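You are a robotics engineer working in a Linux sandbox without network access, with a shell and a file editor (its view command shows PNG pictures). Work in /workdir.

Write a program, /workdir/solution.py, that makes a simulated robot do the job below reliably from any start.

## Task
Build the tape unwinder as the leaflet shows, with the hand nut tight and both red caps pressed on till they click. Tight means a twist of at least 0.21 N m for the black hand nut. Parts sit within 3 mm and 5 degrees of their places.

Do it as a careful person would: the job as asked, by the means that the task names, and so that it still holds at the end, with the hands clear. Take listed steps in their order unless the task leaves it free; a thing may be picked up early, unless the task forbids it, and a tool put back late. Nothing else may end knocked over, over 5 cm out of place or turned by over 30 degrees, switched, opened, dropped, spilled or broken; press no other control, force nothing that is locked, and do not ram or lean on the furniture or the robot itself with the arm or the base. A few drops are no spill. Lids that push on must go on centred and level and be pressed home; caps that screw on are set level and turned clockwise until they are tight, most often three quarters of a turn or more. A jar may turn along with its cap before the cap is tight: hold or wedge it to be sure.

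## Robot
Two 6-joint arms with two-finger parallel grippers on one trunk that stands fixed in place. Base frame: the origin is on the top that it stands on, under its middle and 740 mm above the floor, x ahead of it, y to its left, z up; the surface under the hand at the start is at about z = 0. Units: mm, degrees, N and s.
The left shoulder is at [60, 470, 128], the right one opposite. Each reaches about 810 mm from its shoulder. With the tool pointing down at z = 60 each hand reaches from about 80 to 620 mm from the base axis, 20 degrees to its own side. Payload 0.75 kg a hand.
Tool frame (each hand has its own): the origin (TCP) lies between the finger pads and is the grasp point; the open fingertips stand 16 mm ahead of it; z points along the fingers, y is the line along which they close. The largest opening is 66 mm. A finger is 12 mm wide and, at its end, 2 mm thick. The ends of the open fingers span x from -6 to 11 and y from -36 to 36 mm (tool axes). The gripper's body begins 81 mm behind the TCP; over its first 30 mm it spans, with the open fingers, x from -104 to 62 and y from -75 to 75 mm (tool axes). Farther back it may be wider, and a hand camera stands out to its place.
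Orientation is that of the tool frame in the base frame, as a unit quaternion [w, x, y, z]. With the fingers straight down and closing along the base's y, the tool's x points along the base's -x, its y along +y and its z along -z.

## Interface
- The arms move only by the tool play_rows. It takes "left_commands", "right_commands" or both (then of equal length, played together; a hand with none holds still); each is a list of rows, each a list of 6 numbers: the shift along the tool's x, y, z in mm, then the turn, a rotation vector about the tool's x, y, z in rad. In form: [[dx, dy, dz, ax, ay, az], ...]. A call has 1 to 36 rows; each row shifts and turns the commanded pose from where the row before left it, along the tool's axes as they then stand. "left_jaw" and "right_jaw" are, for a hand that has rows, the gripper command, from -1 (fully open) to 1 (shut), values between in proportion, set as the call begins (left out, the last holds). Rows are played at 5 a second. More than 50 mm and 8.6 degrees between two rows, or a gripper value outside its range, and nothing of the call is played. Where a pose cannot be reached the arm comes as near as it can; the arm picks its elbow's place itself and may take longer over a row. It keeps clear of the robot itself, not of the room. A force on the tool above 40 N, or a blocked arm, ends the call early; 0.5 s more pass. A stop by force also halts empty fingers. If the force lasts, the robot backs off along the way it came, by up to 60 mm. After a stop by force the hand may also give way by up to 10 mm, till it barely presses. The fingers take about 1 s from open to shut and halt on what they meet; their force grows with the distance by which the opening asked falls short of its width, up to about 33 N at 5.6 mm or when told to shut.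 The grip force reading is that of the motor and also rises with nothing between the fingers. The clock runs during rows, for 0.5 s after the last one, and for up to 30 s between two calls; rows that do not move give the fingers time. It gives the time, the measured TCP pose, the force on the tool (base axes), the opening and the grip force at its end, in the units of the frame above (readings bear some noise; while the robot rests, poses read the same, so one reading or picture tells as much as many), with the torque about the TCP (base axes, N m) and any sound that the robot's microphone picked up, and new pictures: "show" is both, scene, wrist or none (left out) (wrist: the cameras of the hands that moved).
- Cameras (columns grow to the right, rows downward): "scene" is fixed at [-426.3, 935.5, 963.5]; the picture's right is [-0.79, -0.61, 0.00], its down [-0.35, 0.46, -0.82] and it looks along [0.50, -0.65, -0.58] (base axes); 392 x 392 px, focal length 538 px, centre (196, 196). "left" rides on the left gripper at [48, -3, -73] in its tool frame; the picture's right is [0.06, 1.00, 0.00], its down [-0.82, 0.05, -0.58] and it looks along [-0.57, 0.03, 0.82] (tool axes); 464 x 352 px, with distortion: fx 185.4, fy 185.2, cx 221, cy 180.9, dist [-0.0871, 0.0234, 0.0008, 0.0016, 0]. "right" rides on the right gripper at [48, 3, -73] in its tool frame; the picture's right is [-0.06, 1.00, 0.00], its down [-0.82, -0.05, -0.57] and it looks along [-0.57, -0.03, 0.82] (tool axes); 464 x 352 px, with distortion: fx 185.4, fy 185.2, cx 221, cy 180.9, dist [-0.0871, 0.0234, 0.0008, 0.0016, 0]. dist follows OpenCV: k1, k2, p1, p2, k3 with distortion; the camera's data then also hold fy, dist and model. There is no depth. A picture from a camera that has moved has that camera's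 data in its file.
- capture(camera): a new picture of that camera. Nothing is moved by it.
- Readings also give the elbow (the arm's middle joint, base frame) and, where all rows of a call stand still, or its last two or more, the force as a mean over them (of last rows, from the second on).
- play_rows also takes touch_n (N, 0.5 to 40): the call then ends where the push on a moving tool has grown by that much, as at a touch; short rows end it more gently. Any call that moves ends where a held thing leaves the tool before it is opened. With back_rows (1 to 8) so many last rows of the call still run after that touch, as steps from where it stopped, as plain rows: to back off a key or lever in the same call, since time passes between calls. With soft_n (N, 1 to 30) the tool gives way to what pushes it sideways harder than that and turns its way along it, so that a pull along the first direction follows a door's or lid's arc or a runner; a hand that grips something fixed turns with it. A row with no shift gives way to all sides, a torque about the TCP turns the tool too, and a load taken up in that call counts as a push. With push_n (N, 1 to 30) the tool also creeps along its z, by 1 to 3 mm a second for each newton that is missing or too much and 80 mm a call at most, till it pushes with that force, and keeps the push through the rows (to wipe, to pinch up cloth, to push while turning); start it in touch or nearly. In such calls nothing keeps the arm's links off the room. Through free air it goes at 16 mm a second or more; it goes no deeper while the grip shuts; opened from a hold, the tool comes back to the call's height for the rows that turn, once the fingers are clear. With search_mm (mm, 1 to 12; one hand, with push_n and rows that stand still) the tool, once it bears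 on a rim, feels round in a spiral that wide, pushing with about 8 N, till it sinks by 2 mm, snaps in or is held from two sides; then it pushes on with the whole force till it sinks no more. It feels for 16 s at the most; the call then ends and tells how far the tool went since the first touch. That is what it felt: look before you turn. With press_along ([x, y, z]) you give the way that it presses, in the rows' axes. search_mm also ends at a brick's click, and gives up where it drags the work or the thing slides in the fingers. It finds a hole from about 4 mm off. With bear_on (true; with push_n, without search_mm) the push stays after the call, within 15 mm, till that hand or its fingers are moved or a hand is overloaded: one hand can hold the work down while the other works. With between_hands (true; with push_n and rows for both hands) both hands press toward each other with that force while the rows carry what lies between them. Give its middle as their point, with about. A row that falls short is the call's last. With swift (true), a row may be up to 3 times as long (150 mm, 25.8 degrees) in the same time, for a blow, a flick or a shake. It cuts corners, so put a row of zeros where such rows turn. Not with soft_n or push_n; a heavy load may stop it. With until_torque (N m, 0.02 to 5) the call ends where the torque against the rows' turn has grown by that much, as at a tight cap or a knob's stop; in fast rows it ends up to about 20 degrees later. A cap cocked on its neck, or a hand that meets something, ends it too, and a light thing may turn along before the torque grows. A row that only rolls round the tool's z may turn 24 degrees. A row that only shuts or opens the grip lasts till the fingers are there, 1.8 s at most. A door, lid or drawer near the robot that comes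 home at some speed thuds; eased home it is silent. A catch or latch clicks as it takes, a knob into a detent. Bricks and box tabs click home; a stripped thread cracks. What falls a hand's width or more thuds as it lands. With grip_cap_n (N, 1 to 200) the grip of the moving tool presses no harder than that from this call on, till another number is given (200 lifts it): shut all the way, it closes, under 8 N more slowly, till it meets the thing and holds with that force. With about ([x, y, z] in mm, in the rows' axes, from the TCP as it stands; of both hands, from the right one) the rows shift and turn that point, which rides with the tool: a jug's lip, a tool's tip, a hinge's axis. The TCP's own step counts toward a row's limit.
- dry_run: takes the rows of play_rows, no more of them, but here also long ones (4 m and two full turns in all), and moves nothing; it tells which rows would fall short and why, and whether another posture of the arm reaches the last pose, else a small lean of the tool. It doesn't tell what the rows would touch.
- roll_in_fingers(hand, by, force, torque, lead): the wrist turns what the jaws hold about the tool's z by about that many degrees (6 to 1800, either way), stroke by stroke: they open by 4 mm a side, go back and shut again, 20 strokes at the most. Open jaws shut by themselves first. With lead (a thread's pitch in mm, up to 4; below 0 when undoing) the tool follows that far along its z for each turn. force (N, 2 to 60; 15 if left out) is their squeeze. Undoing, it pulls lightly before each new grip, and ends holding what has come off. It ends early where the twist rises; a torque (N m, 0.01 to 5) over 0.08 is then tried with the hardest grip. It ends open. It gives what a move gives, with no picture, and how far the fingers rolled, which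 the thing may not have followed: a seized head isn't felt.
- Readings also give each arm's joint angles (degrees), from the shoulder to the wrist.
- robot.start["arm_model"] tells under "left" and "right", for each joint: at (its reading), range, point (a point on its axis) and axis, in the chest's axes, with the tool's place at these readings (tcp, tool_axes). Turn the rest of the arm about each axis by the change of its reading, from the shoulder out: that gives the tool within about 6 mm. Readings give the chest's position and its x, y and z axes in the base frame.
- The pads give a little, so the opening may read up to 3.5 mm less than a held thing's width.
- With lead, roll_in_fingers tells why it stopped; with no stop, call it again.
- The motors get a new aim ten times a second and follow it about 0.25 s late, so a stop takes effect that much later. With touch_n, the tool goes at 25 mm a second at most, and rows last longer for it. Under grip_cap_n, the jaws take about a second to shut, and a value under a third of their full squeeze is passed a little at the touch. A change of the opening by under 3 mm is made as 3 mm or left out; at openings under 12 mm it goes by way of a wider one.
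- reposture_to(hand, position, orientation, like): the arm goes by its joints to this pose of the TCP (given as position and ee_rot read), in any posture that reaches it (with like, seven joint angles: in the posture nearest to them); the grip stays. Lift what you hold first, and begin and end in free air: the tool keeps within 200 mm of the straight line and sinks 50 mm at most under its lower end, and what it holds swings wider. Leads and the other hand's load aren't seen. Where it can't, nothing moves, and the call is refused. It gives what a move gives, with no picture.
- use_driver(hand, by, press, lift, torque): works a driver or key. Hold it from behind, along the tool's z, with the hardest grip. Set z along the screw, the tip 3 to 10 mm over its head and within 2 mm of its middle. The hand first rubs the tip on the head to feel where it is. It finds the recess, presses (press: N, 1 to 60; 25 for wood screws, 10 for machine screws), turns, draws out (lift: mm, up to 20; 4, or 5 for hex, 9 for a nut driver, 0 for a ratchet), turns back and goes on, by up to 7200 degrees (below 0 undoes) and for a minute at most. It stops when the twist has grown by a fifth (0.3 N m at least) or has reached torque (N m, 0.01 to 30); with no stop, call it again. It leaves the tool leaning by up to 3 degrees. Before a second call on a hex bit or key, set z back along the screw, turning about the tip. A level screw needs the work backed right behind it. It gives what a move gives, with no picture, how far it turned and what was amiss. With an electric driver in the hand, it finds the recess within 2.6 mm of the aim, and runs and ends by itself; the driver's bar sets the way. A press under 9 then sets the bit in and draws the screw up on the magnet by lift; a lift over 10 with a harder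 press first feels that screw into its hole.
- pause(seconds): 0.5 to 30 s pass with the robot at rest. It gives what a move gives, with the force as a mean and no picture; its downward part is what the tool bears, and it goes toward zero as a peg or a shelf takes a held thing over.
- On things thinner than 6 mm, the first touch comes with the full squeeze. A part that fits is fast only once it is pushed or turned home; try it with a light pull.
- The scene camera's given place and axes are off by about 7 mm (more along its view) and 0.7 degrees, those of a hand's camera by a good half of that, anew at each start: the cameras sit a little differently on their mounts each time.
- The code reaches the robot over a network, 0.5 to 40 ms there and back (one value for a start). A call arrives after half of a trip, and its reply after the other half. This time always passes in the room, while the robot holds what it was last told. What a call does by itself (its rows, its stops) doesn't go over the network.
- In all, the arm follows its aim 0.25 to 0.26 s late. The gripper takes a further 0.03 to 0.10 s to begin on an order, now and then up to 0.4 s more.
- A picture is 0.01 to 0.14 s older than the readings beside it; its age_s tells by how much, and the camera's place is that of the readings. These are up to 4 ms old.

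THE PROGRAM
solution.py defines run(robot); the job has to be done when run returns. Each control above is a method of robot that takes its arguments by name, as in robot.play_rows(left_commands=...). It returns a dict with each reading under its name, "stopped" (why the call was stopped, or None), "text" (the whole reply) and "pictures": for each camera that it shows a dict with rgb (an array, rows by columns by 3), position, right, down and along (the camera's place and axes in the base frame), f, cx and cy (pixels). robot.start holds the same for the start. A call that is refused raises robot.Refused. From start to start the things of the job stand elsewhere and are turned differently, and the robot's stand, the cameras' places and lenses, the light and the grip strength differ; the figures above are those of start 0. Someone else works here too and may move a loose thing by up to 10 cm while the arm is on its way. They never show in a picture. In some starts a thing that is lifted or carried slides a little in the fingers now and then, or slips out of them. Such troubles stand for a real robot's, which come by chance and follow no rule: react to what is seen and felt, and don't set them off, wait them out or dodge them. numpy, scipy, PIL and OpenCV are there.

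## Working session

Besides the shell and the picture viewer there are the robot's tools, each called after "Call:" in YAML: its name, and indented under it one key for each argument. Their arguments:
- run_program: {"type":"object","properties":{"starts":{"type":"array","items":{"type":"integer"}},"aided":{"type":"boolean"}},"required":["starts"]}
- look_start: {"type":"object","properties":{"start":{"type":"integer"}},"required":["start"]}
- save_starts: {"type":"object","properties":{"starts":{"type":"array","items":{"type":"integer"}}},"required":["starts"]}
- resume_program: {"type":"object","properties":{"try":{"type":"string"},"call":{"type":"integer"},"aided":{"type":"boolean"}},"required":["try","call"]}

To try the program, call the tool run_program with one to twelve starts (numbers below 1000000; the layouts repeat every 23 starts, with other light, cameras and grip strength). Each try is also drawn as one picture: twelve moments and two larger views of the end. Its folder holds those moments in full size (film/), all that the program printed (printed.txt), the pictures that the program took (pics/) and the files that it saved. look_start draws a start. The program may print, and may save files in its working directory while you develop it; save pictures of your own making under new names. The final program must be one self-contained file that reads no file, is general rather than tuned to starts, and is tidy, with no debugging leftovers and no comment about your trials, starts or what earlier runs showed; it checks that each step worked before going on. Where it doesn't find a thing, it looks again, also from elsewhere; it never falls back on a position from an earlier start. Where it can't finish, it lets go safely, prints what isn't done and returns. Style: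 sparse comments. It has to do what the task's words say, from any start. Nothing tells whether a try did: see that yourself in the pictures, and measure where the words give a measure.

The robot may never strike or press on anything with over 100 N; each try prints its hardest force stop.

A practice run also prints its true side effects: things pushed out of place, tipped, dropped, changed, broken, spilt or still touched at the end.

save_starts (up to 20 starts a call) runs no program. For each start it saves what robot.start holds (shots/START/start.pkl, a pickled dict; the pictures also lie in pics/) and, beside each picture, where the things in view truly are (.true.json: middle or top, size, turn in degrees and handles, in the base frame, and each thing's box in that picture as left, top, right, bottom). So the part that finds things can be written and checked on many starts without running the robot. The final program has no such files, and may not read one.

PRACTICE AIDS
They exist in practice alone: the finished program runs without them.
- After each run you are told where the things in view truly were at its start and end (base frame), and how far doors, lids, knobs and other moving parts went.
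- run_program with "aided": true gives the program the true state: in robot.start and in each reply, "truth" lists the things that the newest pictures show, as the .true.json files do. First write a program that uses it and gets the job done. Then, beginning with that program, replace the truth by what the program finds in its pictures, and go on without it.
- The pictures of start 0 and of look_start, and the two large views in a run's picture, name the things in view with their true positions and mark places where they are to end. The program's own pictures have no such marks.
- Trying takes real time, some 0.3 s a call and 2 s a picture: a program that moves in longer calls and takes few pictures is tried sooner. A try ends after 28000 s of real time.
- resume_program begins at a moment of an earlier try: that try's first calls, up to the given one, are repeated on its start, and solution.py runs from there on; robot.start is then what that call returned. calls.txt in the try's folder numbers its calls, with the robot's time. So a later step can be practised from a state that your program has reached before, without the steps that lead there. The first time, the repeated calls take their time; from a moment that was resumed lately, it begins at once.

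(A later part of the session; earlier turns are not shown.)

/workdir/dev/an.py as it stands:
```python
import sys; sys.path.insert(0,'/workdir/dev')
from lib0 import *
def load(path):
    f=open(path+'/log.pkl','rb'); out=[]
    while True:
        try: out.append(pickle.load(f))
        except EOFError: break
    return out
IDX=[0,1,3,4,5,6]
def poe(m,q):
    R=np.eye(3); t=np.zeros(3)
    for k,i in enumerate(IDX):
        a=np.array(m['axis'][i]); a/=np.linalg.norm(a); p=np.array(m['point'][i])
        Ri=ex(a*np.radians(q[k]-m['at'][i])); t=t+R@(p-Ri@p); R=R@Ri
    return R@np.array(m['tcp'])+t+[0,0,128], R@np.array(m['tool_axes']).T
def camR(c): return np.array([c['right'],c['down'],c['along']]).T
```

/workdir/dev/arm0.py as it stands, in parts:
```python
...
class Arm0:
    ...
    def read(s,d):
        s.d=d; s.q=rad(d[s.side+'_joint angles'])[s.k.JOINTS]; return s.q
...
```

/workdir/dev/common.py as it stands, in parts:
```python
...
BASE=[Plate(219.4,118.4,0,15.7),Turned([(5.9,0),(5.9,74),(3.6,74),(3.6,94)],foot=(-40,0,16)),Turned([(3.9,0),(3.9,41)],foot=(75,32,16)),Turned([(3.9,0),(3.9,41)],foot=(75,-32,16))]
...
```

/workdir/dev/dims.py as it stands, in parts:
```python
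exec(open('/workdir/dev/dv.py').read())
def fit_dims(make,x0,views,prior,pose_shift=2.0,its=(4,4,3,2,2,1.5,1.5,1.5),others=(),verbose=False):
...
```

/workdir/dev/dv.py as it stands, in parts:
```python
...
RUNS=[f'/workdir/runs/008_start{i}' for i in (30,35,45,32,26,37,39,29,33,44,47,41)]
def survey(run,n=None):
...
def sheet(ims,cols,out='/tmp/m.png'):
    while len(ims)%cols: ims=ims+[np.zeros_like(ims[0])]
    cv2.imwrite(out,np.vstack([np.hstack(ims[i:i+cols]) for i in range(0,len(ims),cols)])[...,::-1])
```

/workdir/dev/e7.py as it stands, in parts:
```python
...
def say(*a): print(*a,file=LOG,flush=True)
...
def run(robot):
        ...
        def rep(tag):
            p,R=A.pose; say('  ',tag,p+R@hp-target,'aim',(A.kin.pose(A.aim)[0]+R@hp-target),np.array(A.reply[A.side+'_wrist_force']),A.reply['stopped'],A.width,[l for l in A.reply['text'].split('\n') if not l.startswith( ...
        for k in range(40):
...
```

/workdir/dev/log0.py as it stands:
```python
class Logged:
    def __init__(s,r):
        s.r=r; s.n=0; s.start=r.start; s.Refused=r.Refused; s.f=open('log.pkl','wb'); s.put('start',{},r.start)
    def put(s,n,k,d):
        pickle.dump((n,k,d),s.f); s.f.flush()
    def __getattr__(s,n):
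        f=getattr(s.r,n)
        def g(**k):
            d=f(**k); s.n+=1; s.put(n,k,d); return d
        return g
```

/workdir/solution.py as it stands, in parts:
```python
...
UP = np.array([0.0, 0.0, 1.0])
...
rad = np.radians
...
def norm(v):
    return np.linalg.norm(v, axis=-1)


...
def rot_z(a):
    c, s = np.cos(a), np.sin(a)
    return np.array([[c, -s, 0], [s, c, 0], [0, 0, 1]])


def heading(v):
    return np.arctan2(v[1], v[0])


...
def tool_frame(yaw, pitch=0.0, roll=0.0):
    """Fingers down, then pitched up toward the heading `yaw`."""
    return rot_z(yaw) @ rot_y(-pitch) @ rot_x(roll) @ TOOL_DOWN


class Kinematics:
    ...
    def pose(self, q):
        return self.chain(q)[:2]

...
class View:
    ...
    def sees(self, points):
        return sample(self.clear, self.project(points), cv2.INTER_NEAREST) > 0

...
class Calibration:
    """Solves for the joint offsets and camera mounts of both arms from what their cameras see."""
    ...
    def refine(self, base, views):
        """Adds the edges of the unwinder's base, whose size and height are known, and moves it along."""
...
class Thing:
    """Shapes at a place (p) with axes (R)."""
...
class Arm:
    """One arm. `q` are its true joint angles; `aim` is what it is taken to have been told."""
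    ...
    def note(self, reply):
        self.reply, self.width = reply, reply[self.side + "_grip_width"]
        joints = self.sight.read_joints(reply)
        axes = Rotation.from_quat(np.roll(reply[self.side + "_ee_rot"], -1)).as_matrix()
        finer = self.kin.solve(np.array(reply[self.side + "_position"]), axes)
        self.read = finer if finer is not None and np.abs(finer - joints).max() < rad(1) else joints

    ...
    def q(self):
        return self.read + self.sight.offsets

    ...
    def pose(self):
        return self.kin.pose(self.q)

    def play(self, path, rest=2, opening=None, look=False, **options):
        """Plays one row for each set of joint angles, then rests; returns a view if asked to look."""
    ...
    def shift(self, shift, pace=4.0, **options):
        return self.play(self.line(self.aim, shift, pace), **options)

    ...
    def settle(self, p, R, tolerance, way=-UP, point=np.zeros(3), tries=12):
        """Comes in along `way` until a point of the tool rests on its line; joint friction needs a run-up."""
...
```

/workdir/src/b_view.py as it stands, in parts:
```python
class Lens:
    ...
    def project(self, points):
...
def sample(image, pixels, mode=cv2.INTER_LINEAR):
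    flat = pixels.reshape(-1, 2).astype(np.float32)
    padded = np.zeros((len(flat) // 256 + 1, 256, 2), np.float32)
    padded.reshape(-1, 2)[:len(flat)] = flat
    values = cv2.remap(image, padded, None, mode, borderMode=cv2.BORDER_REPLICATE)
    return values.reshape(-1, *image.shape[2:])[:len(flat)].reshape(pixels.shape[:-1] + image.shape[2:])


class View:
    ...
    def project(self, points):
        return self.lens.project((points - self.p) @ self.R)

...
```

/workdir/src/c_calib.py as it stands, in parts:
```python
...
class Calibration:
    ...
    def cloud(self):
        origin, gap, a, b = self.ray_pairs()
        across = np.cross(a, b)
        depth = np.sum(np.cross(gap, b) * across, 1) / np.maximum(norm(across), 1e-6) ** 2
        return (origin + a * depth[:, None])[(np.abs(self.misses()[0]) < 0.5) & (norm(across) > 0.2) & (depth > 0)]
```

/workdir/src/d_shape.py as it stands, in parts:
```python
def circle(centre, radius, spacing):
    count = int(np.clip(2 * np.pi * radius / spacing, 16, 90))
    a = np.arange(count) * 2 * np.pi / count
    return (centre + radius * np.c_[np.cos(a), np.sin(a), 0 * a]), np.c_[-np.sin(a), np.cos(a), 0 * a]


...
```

Call:
run_program:
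  starts: [0]
  aided: true

```text
start 0: the program ran to its end; ended at 847 s after 347 calls; force stops 0; side effects: none; picture: runs/012_start0/film.png
truly, at the start (base frame, mm): unwinder base middle [303.0, -33.0, 55.0], turned -91.0 degrees; cork brake ring middle [381.0, 412.0, 6.0], turned 128.0 degrees; blue flange middle [236.0, 400.0, 20.0], turned -143.0 degrees; film roll middle [411.0, 318.0, 23.0], turned -89.0 degrees; black flange middle [451.0, -424.0, 21.0], turned -16.0 degrees; spacer collar middle [410.0, -139.0, 6.0], turned 92.0 degrees; guide roller middle [212.0, -189.0, 16.0], turned -40.0 degrees; guide roller middle [284.0, -219.0, 20.0], turned 3.0 degrees; black hand nut middle [272.0, -307.0, 17.0], turned -179.0 degrees; post cap middle [220.0, -464.0, 16.0], turned -3.0 degrees; post cap middle [276.0, -451.0, 16.0], turned -77.0 degrees; roller kit board middle [329.0, -367.0, 4.0], turned -77.0 degrees; flange kit board middle [349.0, 247.0, 4.0], turned -89.0 degrees; anti-static t-shirt middle [602.0, 372.0, 44.0], its own corners (two of the hem, then the upper outer ends) [[508.0, 364.0, 4.0], [613.0, 392.0, 2.0], [521.0, 243.0, 12.0], [532.0, 432.0, 1.0]], the middle of its top edge [712.0, 340.0, 5.0], 12% lying open
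truly, at the end (base frame, mm): unwinder base middle [304.0, -33.0, 55.0], turned -91.0 degrees; blue flange middle [305.0, 7.0, 42.0], turned 176.0 degrees; film roll middle [305.0, 7.0, 47.0], turned -129.0 degrees; black flange middle [305.0, 8.0, 70.0], turned 40.0 degrees; spacer collar middle [305.0, 7.0, 88.0], turned 111.0 degrees; guide roller middle [334.0, -108.0, 32.0], turned -49.0 degrees; guide roller middle [270.0, -106.0, 32.0], turned 12.0 degrees; black hand nut middle [304.0, 7.0, 110.0], turned 31.0 degrees; post cap middle [334.0, -108.0, 57.0], turned 45.0 degrees; post cap middle [270.0, -107.0, 57.0], turned -18.0 degrees; roller kit board middle [329.0, -367.0, 4.0], turned -77.0 degrees; flange kit board middle [349.0, 247.0, 4.0], turned -89.0 degrees; anti-static t-shirt middle [602.0, 372.0, 44.0], its own corners (two of the hem, then the upper outer ends) [[508.0, 364.0, 4.0], [613.0, 392.0, 2.0], [521.0, 243.0, 12.0], [532.0, 432.0, 1.0]], the middle of its top edge [712.0, 340.0, 5.0], 12% lying open
```

```bash
cd /workdir && grep -v "^  view" runs/012_start0/log.txt | cut -c1-330 | sed "s/'size': \[[^]]*\], //g" | awk 'NR<70 && /down/ {print; next} NR>=55'
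```

```text
   down [  0.79  -0.46 109.6 ] aim [ -0.18  -0.07 105.81] [ 3.7 -7.3  1.6] None 44.2 []
   down [  0.99  -1.21 101.89] aim [-0.16 -0.14 97.8 ] [  5.  -10.8   3.4] None 44.2 []
   down [ 1.35 -1.78 97.27] aim [-0.1  -0.24 89.78] [ 3.7 -6.8  2.3] None 44.2 []
   down [ 1.12 -0.99 89.79] aim [-0.11 -0.17 81.79] [ 4.4 -8.5  5.5] None 44.2 []
   down [ 0.55 -1.59 82.96] aim [-0.07 -0.31 73.77] [ 2.6 -6.1  2.4] None 44.2 []
   down [ 0.13 -1.18 79.36] aim [-0.08 -0.31 65.77] [ 1.9 -4.5 11.2] None 44.2 []
   down [ 0.07 -1.46 77.01] aim [-0.02 -0.52 57.75] [ 0.3 -1.  14.2] None 44.2 []
   down [ -0.43   0.36 106.41] aim [  0.15   0.25 105.86] [  6.8 -13.   -0.8] None 24.6 []
   down [-0.25  0.69 97.11] aim [ 0.15  0.25 97.86] [  9.4 -20.2   1.6] None 24.6 []
   down [-0.11  0.29 91.01] aim [ 0.2   0.22 89.85] [  7.8 -15.6   1.6] None 24.6 []
   down [ 0.19 -1.45 86.85] aim [ 0.31 -0.04 81.81] [  5.6 -13.8   2.1] None 24.6 []
   down [ 0.48 -1.68 81.33] aim [ 0.41 -0.09 73.8 ] [  7.3 -12.8   1.5] None 24.6 []
   down [ 0.5  -2.   73.51] aim [ 0.45 -0.25 65.78] [  8.8 -15.7   1.6] None 24.6 []
   down [ 0.55 -2.38 67.89] aim [ 0.51 -0.35 57.76] [  5.7 -12.5   3.5] None 24.6 []
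   down [ 0.71 -2.56 62.77] aim [ 0.58 -0.46 49.75] [ 5.2 -9.7  4.2] None 24.6 []
   down [ 0.73 -2.82 57.06] aim [ 0.6  -0.54 41.74] [ 3.6 -8.   2.3] None 24.6 []
   down [ 0.72 -2.71 50.77] aim [ 0.6  -0.54 33.74] [ 0.2 -0.8  4.3] None 24.6 []
   down [ 0.87 -2.72 43.38] aim [ 0.65 -0.56 25.74] [ 1.5 -2.1  2.7] None 24.6 []
   down [ 0.87 -2.91 35.3 ] aim [ 0.65 -0.56 17.74] [ 1.  -1.9  3.3] None 24.6 []
   down [ 0.76 -2.9  28.62] aim [ 0.65 -0.56  9.74] [ 0.4 -2.3  5.7] None 24.6 []
   down [ -0.32   1.01 104.86] aim [ -0.53   0.5  106.25] [  9.1 -13.5   1.7] None 16.8 []
   down [ 0.12  0.59 97.71] aim [-0.47  0.46 98.2 ] [  7.3 -12.4   1.3] None 16.8 []
   down [ 0.23  0.43 90.12] aim [-0.45  0.37 90.22] [  8.1 -12.4   0.7] None 16.8 []
   down [ 0.31  0.66 82.23] aim [-0.45  0.37 82.22] [  7.4 -10.4   0.9] None 16.8 []
   down [ 0.49  0.7  76.7 ] aim [-0.36  0.39 74.09] [ 6.3 -9.1  0.5] None 16.8 []
   down [ 0.93  0.03 70.44] aim [-0.31  0.2  66.14] [ 3.4 -4.7 -0.1] None 16.8 []
   down [ 0.84 -0.14 64.36] aim [-0.28  0.11 58.16] [ 2.7 -5.8  2. ] None 16.8 []
   down [ 1.09  0.04 58.31] aim [-0.22  0.07 50.11] [ 0.8 -1.7  0.3] None 16.8 []
   down [ 1.48 -0.66 52.6 ] aim [-0.12 -0.15 42.1 ] [ 0.5 -1.7  1.6] None 16.8 []
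   down [ 1.47 -0.52 45.08] aim [-0.02 -0.13 33.97] [-0.9 -1.5  2.1] None 16.8 []
   down [ 1.36 -0.51 36.8 ] aim [-0.02 -0.13 25.97] [ 0.7 -2.4  2.4] None 16.8 []
   down [ 0.81 -1.46 32.35] aim [-0.28  0.22 19.3 ] [ 0.6 -2.9  5.9] None 16.8 []
   open [ 0.8  -1.33 31.82] aim [-0.19  0.24 19.17] [ 4.3 -5.8  0.7] None 24.8 []
  truth [{'name': 'film roll', 'centre': [305.0, 7.0, 47.0], 'yaw': -129.0, 'tilt': 0, 'foot_top_z': [32.0, 62.0]}]
black flange right [451.0, -424.0, 21.0] 0 [ 448.6  -423.78   21.35] 0.4266372029844315
  at grip, miss [-0.24 -0.87 -0.98]
  width 30.7 32.8 [-0.26 -0.67 -0.78]
  in hand [ 3.16  0.62 29.79] [ 0.  0. -1.] -> [ 3.01  0.12 29.72] [ 0.01  0.   -1.  ] 30.7
  hover after 9 [ -0.14  -0.3  117.52] [-0. -0.  1.]
  refit [  0.01  -0.32 117.53] [ 0. -0.  1.]
   down [ -0.     0.23 109.18] aim [ -0.34   0.05 108.09] [ 6.4 12.2  2.7] None 30.7 []
   down [  0.22   0.37 100.18] aim [ -0.34   0.05 100.09] [ 6.5 12.4  2. ] None 30.7 []
   down [-0.39 -0.36 89.01] aim [-0.38 -0.12 92.11] [ 6.9 16.   1.7] None 30.7 []
   down [-0.41 -0.18 82.  ] aim [-0.41 -0.07 84.11] [ 6.8 14.4  1.8] None 30.7 []
   down [-0.33  0.26 75.87] aim [-0.33  0.05 76.09] [ 6.3 11.2  1.8] None 30.7 []
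   down [-0.31  0.59 69.28] aim [-0.33  0.05 68.09] [ 4.7 10.1  2.9] None 30.7 []
   down [-0.23  0.63 61.95] aim [-0.26  0.16 60.08] [3.  9.3 1.9] None 30.7 []
   down [-0.01  0.64 57.63] aim [-0.25  0.24 53.12] [1.9 5.7 4.2] None 30.7 []
   open [ 0.44  1.18 56.13] aim [-0.2   0.27 53.12] [2.7 8.5 3.3] None 37.8 []
  truth [{'name': 'black flange', 'centre': [305.0, 8.0, 70.0], 'yaw': 40.0, 'tilt': 0, 'foot_top_z': [57.0, 82.0]}]
spacer collar right [410.0, -139.0, 6.0] 0 [ 407.76 -138.54    6.17] 0.4246337706397112
  at grip, miss [ 0.4  -0.39 -0.69]
  width 22.7 33.2 [ 0.68 -0.27  0.31]
  in hand [ 2.29  0.26 19.2 ] [ 0.  0. -1.] -> [ 1.92 -0.19 19.52] [ 0.05  0.01 -1.  ] 22.7
  hover after 7 [  0.29  -0.15 113.09] [ 0. -0.  1.]
  refit [  0.33  -0.11 112.8 ] [0.01 0.   1.  ]
   down [  0.2   -0.45 105.16] aim [ -0.31   0.15 106.75] [11.  21.4  3.2] None 22.7 []
   down [ 0.23 -0.57 97.44] aim [-0.29  0.2  98.74] [ 5.9 13.   1.2] None 22.7 []
   down [ 0.68 -0.22 90.14] aim [-0.26  0.22 90.73] [ 9.5 18.8  3. ] None 22.7 []
   down [ 0.07  0.24 83.52] aim [-0.19  0.26 82.73] [ 8.4 17.9  1.3] None 22.7 []
   down [ 0.5   0.37 82.62] aim [-0.16  0.28 79.2 ] [ 6.6 13.8  2.9] None 22.7 []
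   open [ 1.21  0.34 82.52] aim [-0.05  0.26 79.2 ] [ 7.1 14.1  2. ] None 31.8 []
  truth [{'name': 'spacer collar', 'centre': [305.0, 7.0, 88.0], 'yaw': 111.0, 'tilt': 0, 'foot_top_z': [82.0, 94.0]}]
black hand nut right [272.0, -307.0, 17.0] 0 [ 269.64 -307.18   17.53] 3.225599184184762
  at grip, miss [-0.95 -0.9  -1.47]
  width 28.2 33.3 [-1.14 -0.93 -0.95]
  in hand [ 4.2   0.97 21.93] [-0. -0. -1.] -> [ 2.53 -0.32 22.83] [ 0.05  0.03 -1.  ] 28.2
  hover after 11 [  0.36  -0.12 114.11] [0. 0. 1.]
  refit [  0.4    0.16 113.81] [ 0. -0.  1.]
   down [  0.9    1.4  107.05] aim [ -0.08   0.   104.62] [ 8.9 20.   4.7] None 28.2 []
   down [ -0.28   1.52 100.15] aim [-0.07  0.   96.62] [ 7.3 13.2  3.3] None 28.2 []
   down [ -0.15   1.65 100.08] aim [ 0.05  0.24 88.58] [ 6.4 12.9 11.5] None 28.2 []
   down [ -0.07   1.76 100.01] aim [ 0.13  0.45 80.54] [ 4.5  8.5 15. ] None 28.2 []
   roll [ -1.62   1.13 104.73] aim [ -1.62   1.13 104.73] [-0.3 -1.3  1. ] the arm has no room for the strokes 28.5 ['fingers rolled: 166.0', 'strokes: 5', 'stopped: the arm has no room for the strokes']
[0.26, -0.1, 0.01] [{'name': 'unwinder base', 'centre': [304.0, -33.0, 55.0], 'yaw': -91.0, 'tilt': 0, 'foot_top_z': [0.0, 110.0]}, {'name': 'black hand nut', 'centre': [304.0, 7.0, 110.0], 'yaw': 43.0, 'tilt': 0, 'foot_top_z': [101.0, 119.0]}]
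   roll [ -1.4    1.97 142.68] aim [ -1.4    1.97 142.68] [-0.7 -3.4 -6.3] the force on the tool changed by as much as was asked; the commanded pose is now the measured one 65.9 ['stopped: the force on the tool changed by as much as was asked; the commanded pose is now the measured one', 'fingers rolled: 13.0', 'strokes: 1']
[0.21, -0.17, 0.03] [{'name': 'unwinder base', 'centre': [304.0, -33.0, 55.0], 'yaw': -91.0, 'tilt': 0, 'foot_top_z': [0.0, 110.0]}, {'name': 'black hand nut', 'centre': [304.0, 7.0, 110.0], 'yaw': 31.0, 'tilt': 0, 'foot_top_z': [101.0, 119.0]}]
   roll [ -1.46   2.26 144.97] aim [ -1.46   2.26 144.97] [ 1.6  1.8 -3.5] the jaws are shut, and hold nothing 0.0 ['fingers rolled: 0.0', 'strokes: 0', 'stopped: the jaws are shut, and hold nothing']
[0.18, -0.09, -0.02] [{'name': 'unwinder base', 'centre': [304.0, -33.0, 55.0], 'yaw': -91.0, 'tilt': 0, 'foot_top_z': [0.0, 110.0]}, {'name': 'black hand nut', 'centre': [304.0, 7.0, 110.0], 'yaw': 31.0, 'tilt': 0, 'foot_top_z': [101.0, 119.0]}]
   roll [ -1.03   2.19 145.87] aim [ -1.03   2.19 145.87] [ 0.8  3.2 -1.4] the jaws are shut, and hold nothing 0.0 ['fingers rolled: 0.0', 'strokes: 0', 'stopped: the jaws are shut, and hold nothing']
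[0.12, -0.1, -0.04] [{'name': 'unwinder base', 'centre': [304.0, -33.0, 55.0], 'yaw': -91.0, 'tilt': 0, 'foot_top_z': [0.0, 110.0]}, {'name': 'black hand nut', 'centre': [304.0, 7.0, 110.0], 'yaw': 31.0, 'tilt': 0, 'foot_top_z': [101.0, 119.0]}]
   roll [ -1.14   2.19 146.57] aim [ -1.14   2.19 146.57] [ 0.3  3.  -1.5] the jaws are shut, and hold nothing 0.0 ['fingers rolled: 0.0', 'strokes: 0', 'stopped: the jaws are shut, and hold nothing']
[0.1, -0.11, -0.01] [{'name': 'unwinder base', 'centre': [304.0, -33.0, 55.0], 'yaw': -91.0, 'tilt': 0, 'foot_top_z': [0.0, 110.0]}, {'name': 'black hand nut', 'centre': [304.0, 7.0, 110.0], 'yaw': 31.0, 'tilt': 0, 'foot_top_z': [101.0, 119.0]}]
   roll [ -1.2    2.22 147.26] aim [ -1.2    2.22 147.26] [ 1.7  3.4 -0.7] the jaws are shut, and hold nothing 0.0 ['fingers rolled: 0.0', 'strokes: 0', 'stopped: the jaws are shut, and hold nothing']
[0.11, -0.09, -0.03] [{'name': 'unwinder base', 'centre': [304.0, -33.0, 55.0], 'yaw': -91.0, 'tilt': 0, 'foot_top_z': [0.0, 110.0]}, {'name': 'black hand nut', 'centre': [304.0, 7.0, 110.0], 'yaw': 31.0, 'tilt': 0, 'foot_top_z': [101.0, 119.0]}]
   open [ -1.9    1.94 148.66] aim [ -1.3    2.25 147.27] [-3.  -7.6 -5.8] None 37.0 []
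  truth [{'name': 'black hand nut', 'centre': [304.0, 7.0, 110.0], 'yaw': 31.0, 'tilt': 0, 'foot_top_z': [101.0, 119.0]}]
guide roller right [212.0, -189.0, 16.0] 0 [ 209.02 -189.86   16.21] 1.128877933541857
  at grip, miss [ 0.16 -0.34 -0.31]
  width 22.7 32.9 [ 0.16 -0.55  0.39]
  in hand [ 2.91  0.67 34.6 ] [-0. -0. -1.] -> [ 3.25  0.16 34.63] [-0.01 -0.   -1.  ] 22.7
  hover after 5 [-0.17 -0.38 62.71] [0. 0. 1.]
  refit [ 0.01 -0.32 62.68] [-0. -0.  1.]
   down [-0.03 -0.27 54.25] aim [-0.01  0.08 54.34] [0.6 1.  4.3] None 22.7 []
   down [ 0.53  0.13 46.75] aim [-0.05  0.14 46.34] [1.3 1.  4.4] None 22.7 []
   down [-0.1  -0.2  38.83] aim [ 0.01  0.17 38.33] [1.  1.7 3.7] None 22.7 []
   down [-0.49 -0.35 30.23] aim [ 0.01  0.18 30.33] [1.2 1.5 3.8] None 22.7 []
   down [-0.39 -0.41 22.73] aim [ 0.01  0.18 22.33] [0.8 1.8 3.6] None 22.7 []
   down [-0.58  0.13 16.54] aim [ 0.01  0.18 14.33] [0.3 3.  9.4] None 22.7 []
   open [-1.02  0.39 16.43] aim [-0.02  0.24 14.33] [-0.5 -0.6  0.4] None 33.8 []
  truth [{'name': 'guide roller', 'centre': [334.0, -108.0, 32.0], 'yaw': -49.0, 'tilt': 0, 'foot_top_z': [16.0, 48.0]}, {'name': 'guide roller', 'centre': [284.0, -219.0, 20.0], 'yaw': 3.0, 'tilt': 20, 'foot_top_z': [-1.0, 40.0]}]
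guide roller right [284.0, -219.0, 20.0] 20 [ 283.   -221.99   21.57] 6.139786672607573
  at grip, miss [-0.91  0.91 -1.8 ]
  width 23.8 33.1 [-1.31  2.75 -1.63]
  in hand [ 4.43 -2.8  36.61] [-0.  0. -1.] -> [ 3.9  -2.81 37.06] [ 0.03  0.   -1.  ] 23.4
  hover after 4 [-0.16 -0.18 60.47] [-0.  0.  1.]
  refit [-0.28 -0.28 60.83] [-0.   -0.01  1.  ]
   down [ 0.42  0.29 54.82] aim [ 0.4   0.4  53.93] [1.2 1.8 5.9] None 23.2 []
   down [ 1.32  0.23 48.29] aim [ 0.4   0.5  45.91] [ 2.6  3.1 12.7] None 23.0 []
   open [ 1.32  0.13 48.29] aim [ 0.4   0.5  45.91] [ 0.5 -1.   0.6] None 33.9 []
  truth [{'name': 'guide roller', 'centre': [334.0, -108.0, 32.0], 'yaw': -49.0, 'tilt': 0, 'foot_top_z': [16.0, 48.0]}, {'name': 'guide roller', 'centre': [270.0, -107.0, 32.0], 'yaw': 12.0, 'tilt': 0, 'foot_top_z': [16.0, 48.0]}]
post cap right [220.0, -464.0, 16.0] 0 [ 217.99 -464.71   16.61] 1.4387068928207
  at grip, miss [ 0.06 -0.06 -0.55]
  width 17.0 33.1 [ 0.1  -0.64  0.25]
  in hand [ 3.03  0.64 21.74] [-0.01 -0.   -1.  ] -> [ 2.51 -0.05 22.81] [-0.01 -0.01 -1.  ] 17.0
  hover after 9 [ 0.04 -0.24 62.01] [0. 0. 1.]
  refit [ 0.04 -0.22 61.85] [0.   0.01 1.  ]
   down [ 0.38  0.2  53.91] aim [-0.05  0.42 54.4 ] [1.1 2.9 4.5] None 17.0 []
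   down [ 0.4   0.79 48.79] aim [-0.03  0.48 46.49] [ 1.6  3.8 12.8] None 17.0 []
   open [ 0.1   1.08 49.09] aim [-0.02  0.48 46.49] [-0.4 -1.7 -0.4] None 29.9 []
[{'name': 'post cap', 'centre': [334.0, -108.0, 58.0], 'yaw': 45.0, 'tilt': 0, 'foot_top_z': [50.0, 66.0]}, {'name': 'post cap', 'centre': [276.0, -451.0, 16.0], 'yaw': -77.0, 'tilt': 0, 'foot_top_z': [8.0, 24.0]}]
   touch [-0.06 -0.9  65.62] aim [-0.02  0.08 64.99] [0.9 2.  7.1] None 0.0 []
   push15 [-0.01 -0.73 64.8 ] aim [-0.01 -0.73 64.8 ] [-1.4 -0.3 17.1] None 0.0 ['heard: snap']
   push25 [ 0.17 -0.6  64.75] aim [ 0.17 -0.6  64.75] [-5.4 -6.2 27.3] None 0.0 []
   up [-2.06 -3.29 68.41] aim [-0.1  -1.04 89.84] [-5.  -6.7 -2.4] None 0.0 []
   open [-0.76 -3.82 68.52] aim [-0.01 -1.08 89.83] [-3.  -4.9 -0.2] None 25.9 []
  truth [{'name': 'post cap', 'centre': [334.0, -108.0, 57.0], 'yaw': 45.0, 'tilt': 0, 'foot_top_z': [49.0, 65.0]}, {'name': 'post cap', 'centre': [276.0, -451.0, 16.0], 'yaw': -77.0, 'tilt': 0, 'foot_top_z': [8.0, 24.0]}]
post cap right [276.0, -451.0, 16.0] 0 [ 274.55 -451.5    16.99] 1.2528439979191288
  at grip, miss [ 0.07 -0.55 -1.18]
  width 17.0 33.1 [ 0.32 -0.82 -0.1 ]
  in hand [ 2.63  0.88 22.1 ] [ 0. -0. -1.] -> [ 2.38 -0.08 23.41] [-0.01 -0.   -1.  ] 17.0
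  hover after 7 [-0.05  0.03 61.99] [-0.  0.  1.]
  refit [-0.13  0.01 62.29] [-0. -0.  1.]
   down [ 0.54  0.8  55.04] aim [-0.16  0.34 54.09] [1.1 2.9 9.5] None 17.0 []
   down [ 0.04  0.94 48.64] aim [-0.16  0.34 46.09] [ 2.1  4.3 13. ] None 17.0 []
   open [-0.06  0.93 48.84] aim [-0.16  0.34 46.09] [0.  0.7 0.1] None 29.9 []
[{'name': 'post cap', 'centre': [334.0, -108.0, 57.0], 'yaw': 45.0, 'tilt': 0, 'foot_top_z': [49.0, 65.0]}, {'name': 'post cap', 'centre': [270.0, -107.0, 58.0], 'yaw': -20.0, 'tilt': 0, 'foot_top_z': [50.0, 66.0]}]
   touch [-0.3   0.3  65.74] aim [ 0.16 -0.22 64.66] [0.3 1.4 2.9] None 0.0 []
   push15 [ 0.14 -0.18 64.3 ] aim [ 0.14 -0.18 64.3 ] [-1.5 -1.4 19.2] None 0.0 ['heard: snap']
   push25 [ 0.34  0.08 64.28] aim [ 0.34  0.08 64.28] [ -6.  -10.9  23.5] None 0.0 []
   up [-2.05 -3.35 66.69] aim [-0.  -0.5 89.4] [-2.5 -4.7 -3.4] None 0.0 []
   open [-1.85 -2.95 67.69] aim [-0.  -0.5 89.4] [-1.9 -4.4 -4.1] None 25.9 []
  truth [{'name': 'post cap', 'centre': [334.0, -108.0, 57.0], 'yaw': 45.0, 'tilt': 0, 'foot_top_z': [49.0, 65.0]}, {'name': 'post cap', 'centre': [270.0, -107.0, 57.0], 'yaw': -18.0, 'tilt': 0, 'foot_top_z': [49.0, 65.0]}]
```

```bash
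cd /workdir
grep -n "roll_in" runs/012_start0/calls.txt | head -2; sed -n '196,216p' runs/012_start0/calls.txt | cut -c1-200
```

```text
216:216 522.6 s roll_in_fingers
218:218 559.7 s roll_in_fingers
196 450.6 s play_rows
197 453.2 s play_rows
198 455.5 s play_rows
199 459.3 s play_rows
200 461.8 s play_rows
201 464.4 s play_rows
202 466.9 s play_rows
203 469.4 s play_rows
204 472.0 s play_rows
205 474.5 s play_rows
206 477.1 s play_rows
207 479.6 s play_rows
208 482.1 s play_rows
209 484.7 s play_rows
210 485.4 s play_rows
211 487.2 s play_rows
212 488.9 s play_rows
213 490.7 s play_rows
214 492.4 s play_rows
215 493.2 s play_rows
216 522.6 s roll_in_fingers
```

```bash
cd /workdir && cat > dev/resume.py <<'E'
def resumed(robot,run):
    f=open(run+'/log.pkl','rb'); L=[]
    while True:
        try: L.append(pickle.load(f))
        except EOFError: break
    now=robot.start
    class R0: start=L[0][2]
    arms=[Arm(R0,s) for s in ('left','right')]
    C=Calibration([A.sight for A in arms],[d for n,k,d in L[1:] if d.get('pictures')][:32])
    b=[t for n,k,d in L for t in d.get('truth',[]) if t['name']=='unwinder base'][0]
    base=Thing(BASE,[*b['centre'][:2],0],rot_z(rad(b['yaw'])))
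    C.refine(base,[v for v in C.views if v.sees(base.p[None])[0] and norm(v.p-base.p)<450])
    for A in arms: A.robot=robot; A.note(now); A.aim=A.q
    return arms,C,base
E
cat > dev/e8.py <<'E'
def run(robot):
    robot=Logged(robot)
    arms,C,base=resumed(robot,'/workdir/runs/012_start0'); A=arms[1]
    target=base.p+base.R@BASE[1].foot*[1,1,0]
    def rep(tag):
        p,R=A.pose; say('  ',tag,p-target,round(np.degrees(A.q[5]),1),'F',np.array(A.reply[A.side+'_wrist_force']),'M',A.reply[A.side+'_moment'],A.reply['stopped'],A.width,[l for l in A.reply['text'].split('\n') if not l.startswith(('left_','right_','chest','time','left j','right j'))],
          [(t['centre'],t['yaw'],t['tilt']) for t in A.reply.get('truth',[]) if t['name'] in('black hand nut','unwinder base')])
    def spin(deg,per=24,**k):
        n=int(np.ceil(abs(deg)/per)); A.note(robot.play_rows(right_commands=[[0,0,0,0,0,float(rad(deg/n))]]*n+[[0.]*6],**k)); A.aim=A.q
    rep('start'); A.play([],rest=4,opening=42,look=True); rep('open')
    yaw=heading(target-A.kin.shoulder); R=tool_frame(yaw)
    A.shift(UP*15)
    A.settle(target+UP*135,R,0.4); A.shift(UP*(121-A.pose[0][2])); rep('down')
    spin(-150,show='wrist'); rep('back')
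    for k in range(9):
        A.play([],rest=4,opening=0,grip_cap_n=12); rep('grip')
        spin(300,until_torque=0.1,show='wrist'); rep('turn')
        stop=A.reply['stopped']
        if stop: break
        A.play([],rest=3,opening=40); 
        spin(-300); rep('back')
    A.play([],rest=4,opening=0,grip_cap_n=200); rep('grip')
    for k in range(30):
        spin(1.5,per=.75,show='wrist'); rep('tight')
        if abs(A.reply['right_moment'][2])>0.6: break
    A.play([],rest=3,opening=40,look=True); rep('open')
E
sed -n '1,9p' dev/e7.py > dev/say.py; sed -i '$d' dev/say.py; tail -3 dev/say.py; sed -n '9,10p' dev/e7.py; cat src/*.py dev/common.py dev/log0.py dev/say.py dev/resume.py dev/e8.py > solution.py
```

```text
    im=cv2.resize(v.rgb,None,fx=3,fy=3,interpolation=cv2.INTER_CUBIC)
    for t in things:
        for u in v.project(t.outline(v,things)[0]): cv2.circle(im,tuple(((u*3+1)*16).astype(int)),16,(255,0,255),-1,cv2.LINE_AA,4)
    cv2.imwrite(f'v{NP[0]:02d}_{name}.jpg',im[::-1,::-1,::-1]); NP[0]+=1
def run(robot):
```

Call:
resume_program:
  try: "012_start0"
  call: 212
  aided: true

```text
start 0: the program ran to its end; ended at 629 s after 70 calls; force stops 0; side effects: none; picture: runs/013_start0/film.png
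truly, at the start (base frame, mm): unwinder base middle [303.0, -33.0, 55.0], turned -91.0 degrees; cork brake ring middle [381.0, 412.0, 6.0], turned 128.0 degrees; blue flange middle [236.0, 400.0, 20.0], turned -143.0 degrees; film roll middle [411.0, 318.0, 23.0], turned -89.0 degrees; black flange middle [451.0, -424.0, 21.0], turned -16.0 degrees; spacer collar middle [410.0, -139.0, 6.0], turned 92.0 degrees; guide roller middle [212.0, -189.0, 16.0], turned -40.0 degrees; guide roller middle [284.0, -219.0, 20.0], turned 3.0 degrees; black hand nut middle [272.0, -307.0, 17.0], turned -179.0 degrees; post cap middle [220.0, -464.0, 16.0], turned -3.0 degrees; post cap middle [276.0, -451.0, 16.0], turned -77.0 degrees; roller kit board middle [329.0, -367.0, 4.0], turned -77.0 degrees; flange kit board middle [349.0, 247.0, 4.0], turned -89.0 degrees; anti-static t-shirt middle [602.0, 372.0, 44.0], its own corners (two of the hem, then the upper outer ends) [[508.0, 364.0, 4.0], [613.0, 392.0, 2.0], [521.0, 243.0, 12.0], [532.0, 432.0, 1.0]], the middle of its top edge [712.0, 340.0, 5.0], 12% lying open
truly, at the end (base frame, mm): unwinder base middle [303.0, -33.0, 55.0], turned -91.0 degrees; cork brake ring middle [304.0, 8.0, 22.0], turned 84.0 degrees; blue flange middle [305.0, 7.0, 41.0], turned 176.0 degrees; film roll middle [305.0, 7.0, 47.0], turned -129.0 degrees; black flange middle [305.0, 8.0, 69.0], turned 40.0 degrees; spacer collar middle [305.0, 7.0, 88.0], turned 110.0 degrees; guide roller middle [212.0, -189.0, 16.0], turned -40.0 degrees; guide roller middle [284.0, -219.0, 20.0], turned 3.0 degrees; black hand nut middle [304.0, 7.0, 103.0], turned -173.0 degrees; post cap middle [220.0, -464.0, 16.0], turned -3.0 degrees; post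 cap middle [276.0, -451.0, 16.0], turned -77.0 degrees; flange kit board middle [349.0, 247.0, 4.0], turned -89.0 degrees; leaflet middle [605.0, -94.0, 133.0], turned -90.0 degrees; anti-static t-shirt middle [602.0, 372.0, 44.0], its own corners (two of the hem, then the upper outer ends) [[508.0, 364.0, 4.0], [613.0, 392.0, 2.0], [521.0, 243.0, 12.0], [532.0, 432.0, 1.0]], the middle of its top edge [712.0, 340.0, 5.0], 12% lying open; roller kit board middle [329.0, -367.0, 4.0], turned -77.0 degrees
```

```bash
cd /workdir; cut -c1-260 runs/013_start0/log.txt
```

```text
   start [  1.56   4.58 122.93] -0.6 F [ 6.4 14.4  3.6] M [-0.26, 0.13, -0.01] None 28.2 [] [([303.0, -33.0, 55.0], -91.0, 0), ([304.0, 7.0, 110.0], -154.0, 0)]
   open [  2.25   3.99 122.83] -0.6 F [4.9 8.6 1. ] M [0.05, 0.08, 0.01] None 42.2 [] [([303.0, -33.0, 55.0], -91.0, 0), ([304.0, 7.0, 110.0], -154.0, 0)]
   down [  1.09   0.67 124.42] 0.0 F [ 6.  13.7  2.6] M [-0.18, 0.17, 0.03] None 42.2 [] [([303.0, -33.0, 55.0], -91.0, 0), ([304.0, 7.0, 110.0], -154.0, 0)]
   back [  2.21  -1.01 119.24] -149.6 F [ 9.4 17.7  1.6] M [-0.19, 0.17, -0.02] None 42.2 [] [([303.0, -33.0, 55.0], -91.0, 0), ([304.0, 7.0, 110.0], -154.0, 0)]
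   grip [ -0.38   0.48 118.83] -149.6 F [ 9.4 19.   0.9] M [-0.35, 0.06, -0.07] None 28.6 [] [([303.0, -33.0, 55.0], -91.0, 0), ([304.0, 7.0, 110.0], -153.0, 0)]
   turn [ -0.98   0.68 119.43] 150.0 F [ 0.   1.4 -0.4] M [0.22, 0.05, 0.0] None 28.6 [] [([303.0, -33.0, 55.0], -91.0, 0), ([304.0, 7.0, 109.0], -92.0, 0)]
   back [  0.61  -0.93 121.94] -149.5 F [-1.6 -2.2 -3.5] M [0.18, -0.2, -0.02] None 39.7 [] [([303.0, -33.0, 55.0], -91.0, 0), ([304.0, 7.0, 109.0], -92.0, 0)]
   grip [ -0.39   0.57 122.21] -149.5 F [-3.9 -4.8 -3.4] M [0.33, -0.07, -0.02] None 28.6 [] [([303.0, -33.0, 55.0], -91.0, 0), ([304.0, 7.0, 109.0], -92.0, 0)]
   turn [ -1.09   1.17 121.71] 149.8 F [ 9.7 20.3  3.1] M [-0.21, 0.21, 0.03] None 28.6 [] [([303.0, -33.0, 55.0], -91.0, 0), ([304.0, 7.0, 108.0], -31.0, 0)]
   back [  0.11  -1.23 122.42] -149.7 F [-3.1 -6.8 -5.2] M [0.2, -0.16, 0.01] None 39.7 [] [([303.0, -33.0, 55.0], -91.0, 0), ([304.0, 7.0, 108.0], -31.0, 0)]
   grip [ -0.99  -0.04 122.91] -149.6 F [ -6.6 -12.   -4.6] M [0.32, -0.09, 0.0] None 28.5 [] [([303.0, -33.0, 55.0], -91.0, 0), ([304.0, 7.0, 108.0], -30.0, 0)]
   turn [ -1.19   0.17 122.41] 150.0 F [2.3 5.9 0.6] M [-0.12, 0.14, 0.08] None 28.5 [] [([303.0, -33.0, 55.0], -91.0, 0), ([304.0, 7.0, 107.0], 30.0, 0)]
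   back [  1.6   -1.63 123.12] -149.8 F [ 1.1  2.8 -1.5] M [0.06, -0.05, -0.03] None 39.5 [] [([303.0, -33.0, 55.0], -91.0, 0), ([304.0, 7.0, 107.0], 30.0, 0)]
   grip [ -1.19  -0.04 123.21] -149.8 F [0.1 0.8 0.3] M [-0.08, -0.16, 0.03] None 28.8 [] [([303.0, -33.0, 55.0], -91.0, 0), ([304.0, 7.0, 107.0], 33.0, 0)]
   turn [ -0.99  -0.04 122.91] 149.8 F [-2.4 -3.9 -0.2] M [0.28, -0.07, 0.03] None 28.8 [] [([303.0, -33.0, 55.0], -91.0, 0), ([304.0, 7.0, 106.0], 94.0, 0)]
   back [  0.    -0.64 124.5 ] -149.5 F [-5.4 -9.1 -4.5] M [0.22, -0.26, -0.01] None 39.8 [] [([303.0, -33.0, 55.0], -91.0, 0), ([304.0, 7.0, 106.0], 94.0, 0)]
   grip [ -0.4    0.55 126.71] -149.5 F [-1.2 -0.4  0.4] M [0.01, 0.02, -0.02] None 28.3 [] [([303.0, -33.0, 55.0], -91.0, 0), ([304.0, 7.0, 106.0], 95.0, 0)]
   turn [ -1.19   0.45 126.  ] 149.6 F [-2.9 -4.6 -0.5] M [0.05, -0.03, 0.06] None 28.5 [] [([303.0, -33.0, 55.0], -91.0, 0), ([304.0, 7.0, 105.0], 157.0, 0)]
   back [  0.4   -1.54 126.01] -149.7 F [-0.9 -0.4 -0.2] M [-0.18, 0.06, 0.02] None 40.5 [] [([303.0, -33.0, 55.0], -91.0, 0), ([304.0, 7.0, 105.0], 157.0, 0)]
   grip [ -1.1   -0.05 127.  ] -149.8 F [2.4 6.2 1.2] M [-0.15, 0.22, 0.04] None 28.6 [] [([303.0, -33.0, 55.0], -91.0, 0), ([304.0, 7.0, 105.0], 159.0, 0)]
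   turn [ -1.19  -0.15 126.51] 149.8 F [ 6.  13.3  6.3] M [-0.32, 0.01, 0.08] None 28.6 [] [([303.0, -33.0, 55.0], -91.0, 0), ([304.0, 7.0, 104.0], -140.0, 0)]
   back [  1.5   -1.43 124.3 ] -149.7 F [ 1.   2.4 -1.3] M [0.26, -0.05, 0.01] None 39.7 [] [([303.0, -33.0, 55.0], -91.0, 0), ([304.0, 7.0, 104.0], -140.0, 0)]
   grip [ -1.29   0.06 124.31] -149.5 F [-3.1 -4.9  0. ] M [0.33, -0.01, -0.02] None 28.6 [] [([303.0, -33.0, 55.0], -91.0, 0), ([304.0, 7.0, 104.0], -138.0, 0)]
   turn [ -1.19   0.06 124.3 ] 149.9 F [ 4.   6.  -0.4] M [-0.03, 0.14, 0.0] None 28.6 [] [([303.0, -33.0, 55.0], -91.0, 0), ([304.0, 7.0, 103.0], -77.0, 0)]
   back [  0.8   -1.04 126.11] -149.7 F [-3.7 -6.9 -3. ] M [0.19, -0.14, -0.02] None 39.7 [] [([303.0, -33.0, 55.0], -91.0, 0), ([304.0, 7.0, 103.0], -77.0, 0)]
   grip [ -0.6    0.25 126.1 ] -149.6 F [4.2 8.1 1.8] M [-0.19, 0.2, 0.0] None 28.5 [] [([303.0, -33.0, 55.0], -91.0, 0), ([304.0, 7.0, 103.0], -76.0, 0)]
   turn [ -0.6   -0.85 125.6 ] -45.7 F [0.3 3.  1.7] M [-0.19, 0.08, -0.1] stopped in row 6 (right hand): the torque grew by the amount asked; the commanded pose is now the measured one 28.6 ['stopped in row 6 (right hand): the torque grew by the amount asked;
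   grip [ -0.59  -0.85 125.61] -45.9 F [2.5 5.1 3.1] M [-0.24, 0.28, -0.15] None 28.0 [] [([303.0, -33.0, 55.0], -91.0, 0), ([304.0, 7.0, 103.0], -144.0, 0)]
   tight [ -0.59  -0.85 125.61] -45.9 F [3.1 5.4 2.9] M [-0.14, 0.16, 0.08] None 28.0 [] [([303.0, -33.0, 55.0], -91.0, 0), ([304.0, 7.0, 103.0], -144.0, 0)]
   tight [ -0.59  -0.85 125.61] -44.9 F [-3.2 -4.1  0.5] M [0.13, -0.34, 0.18] None 28.0 [] [([303.0, -33.0, 55.0], -91.0, 0), ([304.0, 7.0, 103.0], -144.0, 0)]
   tight [ -0.69  -0.85 125.61] -43.5 F [ -7.6 -13.4  -0.1] M [0.36, -0.22, 0.16] None 28.0 [] [([303.0, -33.0, 55.0], -91.0, 0), ([304.0, 7.0, 103.0], -146.0, 0)]
   tight [ -0.69  -0.75 125.61] -41.9 F [2.3 4.  3.2] M [-0.17, 0.32, 0.16] None 28.0 [] [([303.0, -33.0, 55.0], -91.0, 0), ([304.0, 7.0, 103.0], -147.0, 0)]
   tight [ -0.69  -0.75 125.61] -40.3 F [-1.5 -5.3  0.7] M [0.11, -0.25, 0.2] None 28.0 [] [([303.0, -33.0, 55.0], -91.0, 0), ([304.0, 7.0, 103.0], -149.0, 0)]
   tight [ -0.69  -0.75 125.61] -38.6 F [4.  6.9 3.6] M [-0.23, 0.28, 0.2] None 28.0 [] [([303.0, -33.0, 55.0], -91.0, 0), ([304.0, 7.0, 103.0], -150.0, 0)]
   tight [ -0.79  -0.75 125.61] -37.4 F [-1.8 -5.   0.4] M [0.06, -0.23, 0.2] None 28.0 [] [([303.0, -33.0, 55.0], -91.0, 0), ([304.0, 7.0, 103.0], -151.0, 0)]
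   tight [ -0.79  -0.75 125.61] -36.2 F [ -6.8 -13.   -1.5] M [0.31, -0.1, 0.21] None 28.0 [] [([303.0, -33.0, 55.0], -91.0, 0), ([304.0, 7.0, 103.0], -152.0, 0)]
   tight [ -0.79  -0.65 125.61] -34.5 F [ -6.8 -13.6  -0.6] M [0.29, -0.03, 0.22] None 28.0 [] [([303.0, -33.0, 55.0], -91.0, 0), ([304.0, 7.0, 103.0], -153.0, 0)]
   tight [ -0.79  -0.65 125.61] -33.1 F [-5.1 -9.8  0.5] M [0.31, -0.12, 0.24] None 28.0 [] [([303.0, -33.0, 55.0], -91.0, 0), ([304.0, 7.0, 103.0], -154.0, 0)]
   tight [ -0.79  -0.55 125.61] -32.0 F [-0.2  0.5  0.5] M [-0.08, -0.17, 0.26] None 28.0 [] [([303.0, -33.0, 55.0], -91.0, 0), ([304.0, 7.0, 103.0], -155.0, 0)]
   tight [ -0.89  -0.45 125.61] -30.4 F [-3.5 -8.5  0.3] M [0.2, -0.28, 0.24] None 28.0 [] [([303.0, -33.0, 55.0], -91.0, 0), ([304.0, 7.0, 103.0], -156.0, 0)]
   tight [ -0.89  -0.55 125.6 ] -28.8 F [ -6.7 -13.7  -1.4] M [0.37, -0.12, 0.27] None 28.0 [] [([303.0, -33.0, 55.0], -91.0, 0), ([304.0, 7.0, 103.0], -157.0, 0)]
   tight [ -0.89  -0.45 125.61] -27.7 F [-0.1  0.4  0. ] M [-0.08, -0.16, 0.23] None 28.0 [] [([303.0, -33.0, 55.0], -91.0, 0), ([304.0, 7.0, 103.0], -158.0, 0)]
   tight [ -0.89  -0.45 125.61] -25.9 F [-4.4 -9.6  0.5] M [0.33, -0.11, 0.29] None 28.0 [] [([303.0, -33.0, 55.0], -91.0, 0), ([304.0, 7.0, 103.0], -160.0, 0)]
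   tight [ -0.89  -0.45 125.51] -24.5 F [-4.3 -9.7  0.2] M [0.27, -0.14, 0.3] None 28.0 [] [([303.0, -33.0, 55.0], -91.0, 0), ([304.0, 7.0, 103.0], -160.0, 0)]
   tight [ -0.89  -0.35 125.61] -23.5 F [-0.2  0.1  1.2] M [-0.14, -0.12, 0.3] None 28.0 [] [([303.0, -33.0, 55.0], -91.0, 0), ([304.0, 7.0, 103.0], -161.0, 0)]
   tight [ -0.89  -0.55 125.51] -21.7 F [ -5.9 -14.7  -0.6] M [0.33, -0.09, 0.29] None 28.0 [] [([303.0, -33.0, 55.0], -91.0, 0), ([304.0, 7.0, 103.0], -162.0, 0)]
   tight [ -0.99  -0.35 125.51] -19.9 F [ -6.7 -13.8  -0.8] M [0.32, -0.02, 0.28] None 28.0 [] [([303.0, -33.0, 55.0], -91.0, 0), ([304.0, 7.0, 103.0], -163.0, 0)]
   tight [ -0.89  -0.35 125.61] -19.0 F [ 0.8  1.4 -0.6] M [-0.11, -0.19, 0.31] None 28.0 [] [([303.0, -33.0, 55.0], -91.0, 0), ([304.0, 7.0, 103.0], -164.0, 0)]
   tight [ -0.99  -0.35 125.51] -17.2 F [-4.3 -8.1  0.8] M [0.34, 0.02, 0.31] None 28.0 [] [([303.0, -33.0, 55.0], -91.0, 0), ([304.0, 7.0, 103.0], -165.0, 0)]
   tight [ -0.89  -0.45 125.61] -15.9 F [1.5 1.9 1.2] M [-0.19, -0.13, 0.35] None 28.0 [] [([303.0, -33.0, 55.0], -91.0, 0), ([304.0, 7.0, 103.0], -166.0, 0)]
   tight [ -0.99  -0.55 125.51] -14.5 F [-4.5 -8.7 -0.4] M [0.35, -0.03, 0.31] None 28.0 [] [([303.0, -33.0, 55.0], -91.0, 0), ([304.0, 7.0, 103.0], -167.0, 0)]
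   tight [ -0.99  -0.35 125.51] -13.1 F [-3.1 -5.8 -0.2] M [0.16, -0.29, 0.37] None 28.0 [] [([303.0, -33.0, 55.0], -91.0, 0), ([304.0, 7.0, 103.0], -168.0, 0)]
   tight [ -0.99  -0.35 125.5 ] -11.6 F [5.4 9.1 3. ] M [-0.29, -0.09, 0.37] None 28.0 [] [([303.0, -33.0, 55.0], -91.0, 0), ([304.0, 7.0, 103.0], -169.0, 0)]
   tight [ -1.09  -0.55 125.51] -10.0 F [-3.3 -9.1 -0.4] M [0.14, -0.28, 0.36] None 28.0 [] [([303.0, -33.0, 55.0], -91.0, 0), ([304.0, 7.0, 103.0], -170.0, 0)]
   tight [ -0.99  -0.55 125.5 ] -8.9 F [-3.4 -7.8  0.5] M [0.17, -0.32, 0.35] None 28.0 [] [([303.0, -33.0, 55.0], -91.0, 0), ([304.0, 7.0, 103.0], -171.0, 0)]
   tight [ -0.99  -0.45 125.51] -7.3 F [ 6.4 12.8  5.9] M [-0.3, -0.06, 0.37] None 28.0 [] [([303.0, -33.0, 55.0], -91.0, 0), ([304.0, 7.0, 103.0], -172.0, 0)]
   tight [ -1.39  -0.65 125.41] -5.3 F [-0.2 -0.8 -0.4] M [0.23, -0.12, 0.33] None 27.8 [] [([303.0, -33.0, 55.0], -91.0, 0), ([304.0, 7.0, 103.0], -173.0, 0)]
   tight [ -1.29  -0.45 125.51] -4.0 F [-2.1 -2.9 -0.3] M [0.06, -0.34, 0.27] None 27.8 [] [([303.0, -33.0, 55.0], -91.0, 0), ([304.0, 7.0, 103.0], -173.0, 0)]
   open [ -1.69  -0.65 125.81] -1.6 F [0.6 1.3 0.4] M [-0.32, 0.0, -0.04] None 39.8 [] [([303.0, -33.0, 55.0], -91.0, 0), ([304.0, 7.0, 103.0], -173.0, 0)]
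```

```bash
cd /workdir
cat > /tmp/t9.py <<'E'
exec(open('/workdir/dev/dv.py').read())
import warnings; warnings.simplefilter('ignore')
ims=[]
for run in RUNS[int(sys.argv[1]):int(sys.argv[1])+3]:
    S,V,C,truth=survey(run)
    X,Y=np.meshgrid(np.arange(640,-20,-2.),np.arange(680,-680,-2.),indexing='ij')
    P=np.stack([X,Y,0*X+14],-1); st=[]
    for v in V:
        pix=v.project(P); ok=(sample(v.clear,pix,cv2.INTER_NEAREST)>0)&(norm(P-v.p)<420)&((P-v.p)@v.R[:,2]>0)
        im=sample(v.image,pix); im[~ok]=np.nan; st.append(im)
    st=np.array(st); m=np.nan_to_num(np.nanmedian(st,0)); n=np.isfinite(st[...,0]).sum(0)
    m=m.astype(np.uint8)
    cl=C.cloud(); cl=cl[cl[:,2]>20]
    k=np.clip(n*20,0,255).astype(np.uint8)[...,None].repeat(3,2).copy()
    for p in cl: cv2.circle(k,(int((680-p[1])/2),int((640-p[0])/2)),1,(255,int(min(255,p[2])),0),-1)
    ims+=[m,k]
sheet(ims,2)
E
python3 /tmp/t9.py 0
```

```text
(no output)
```

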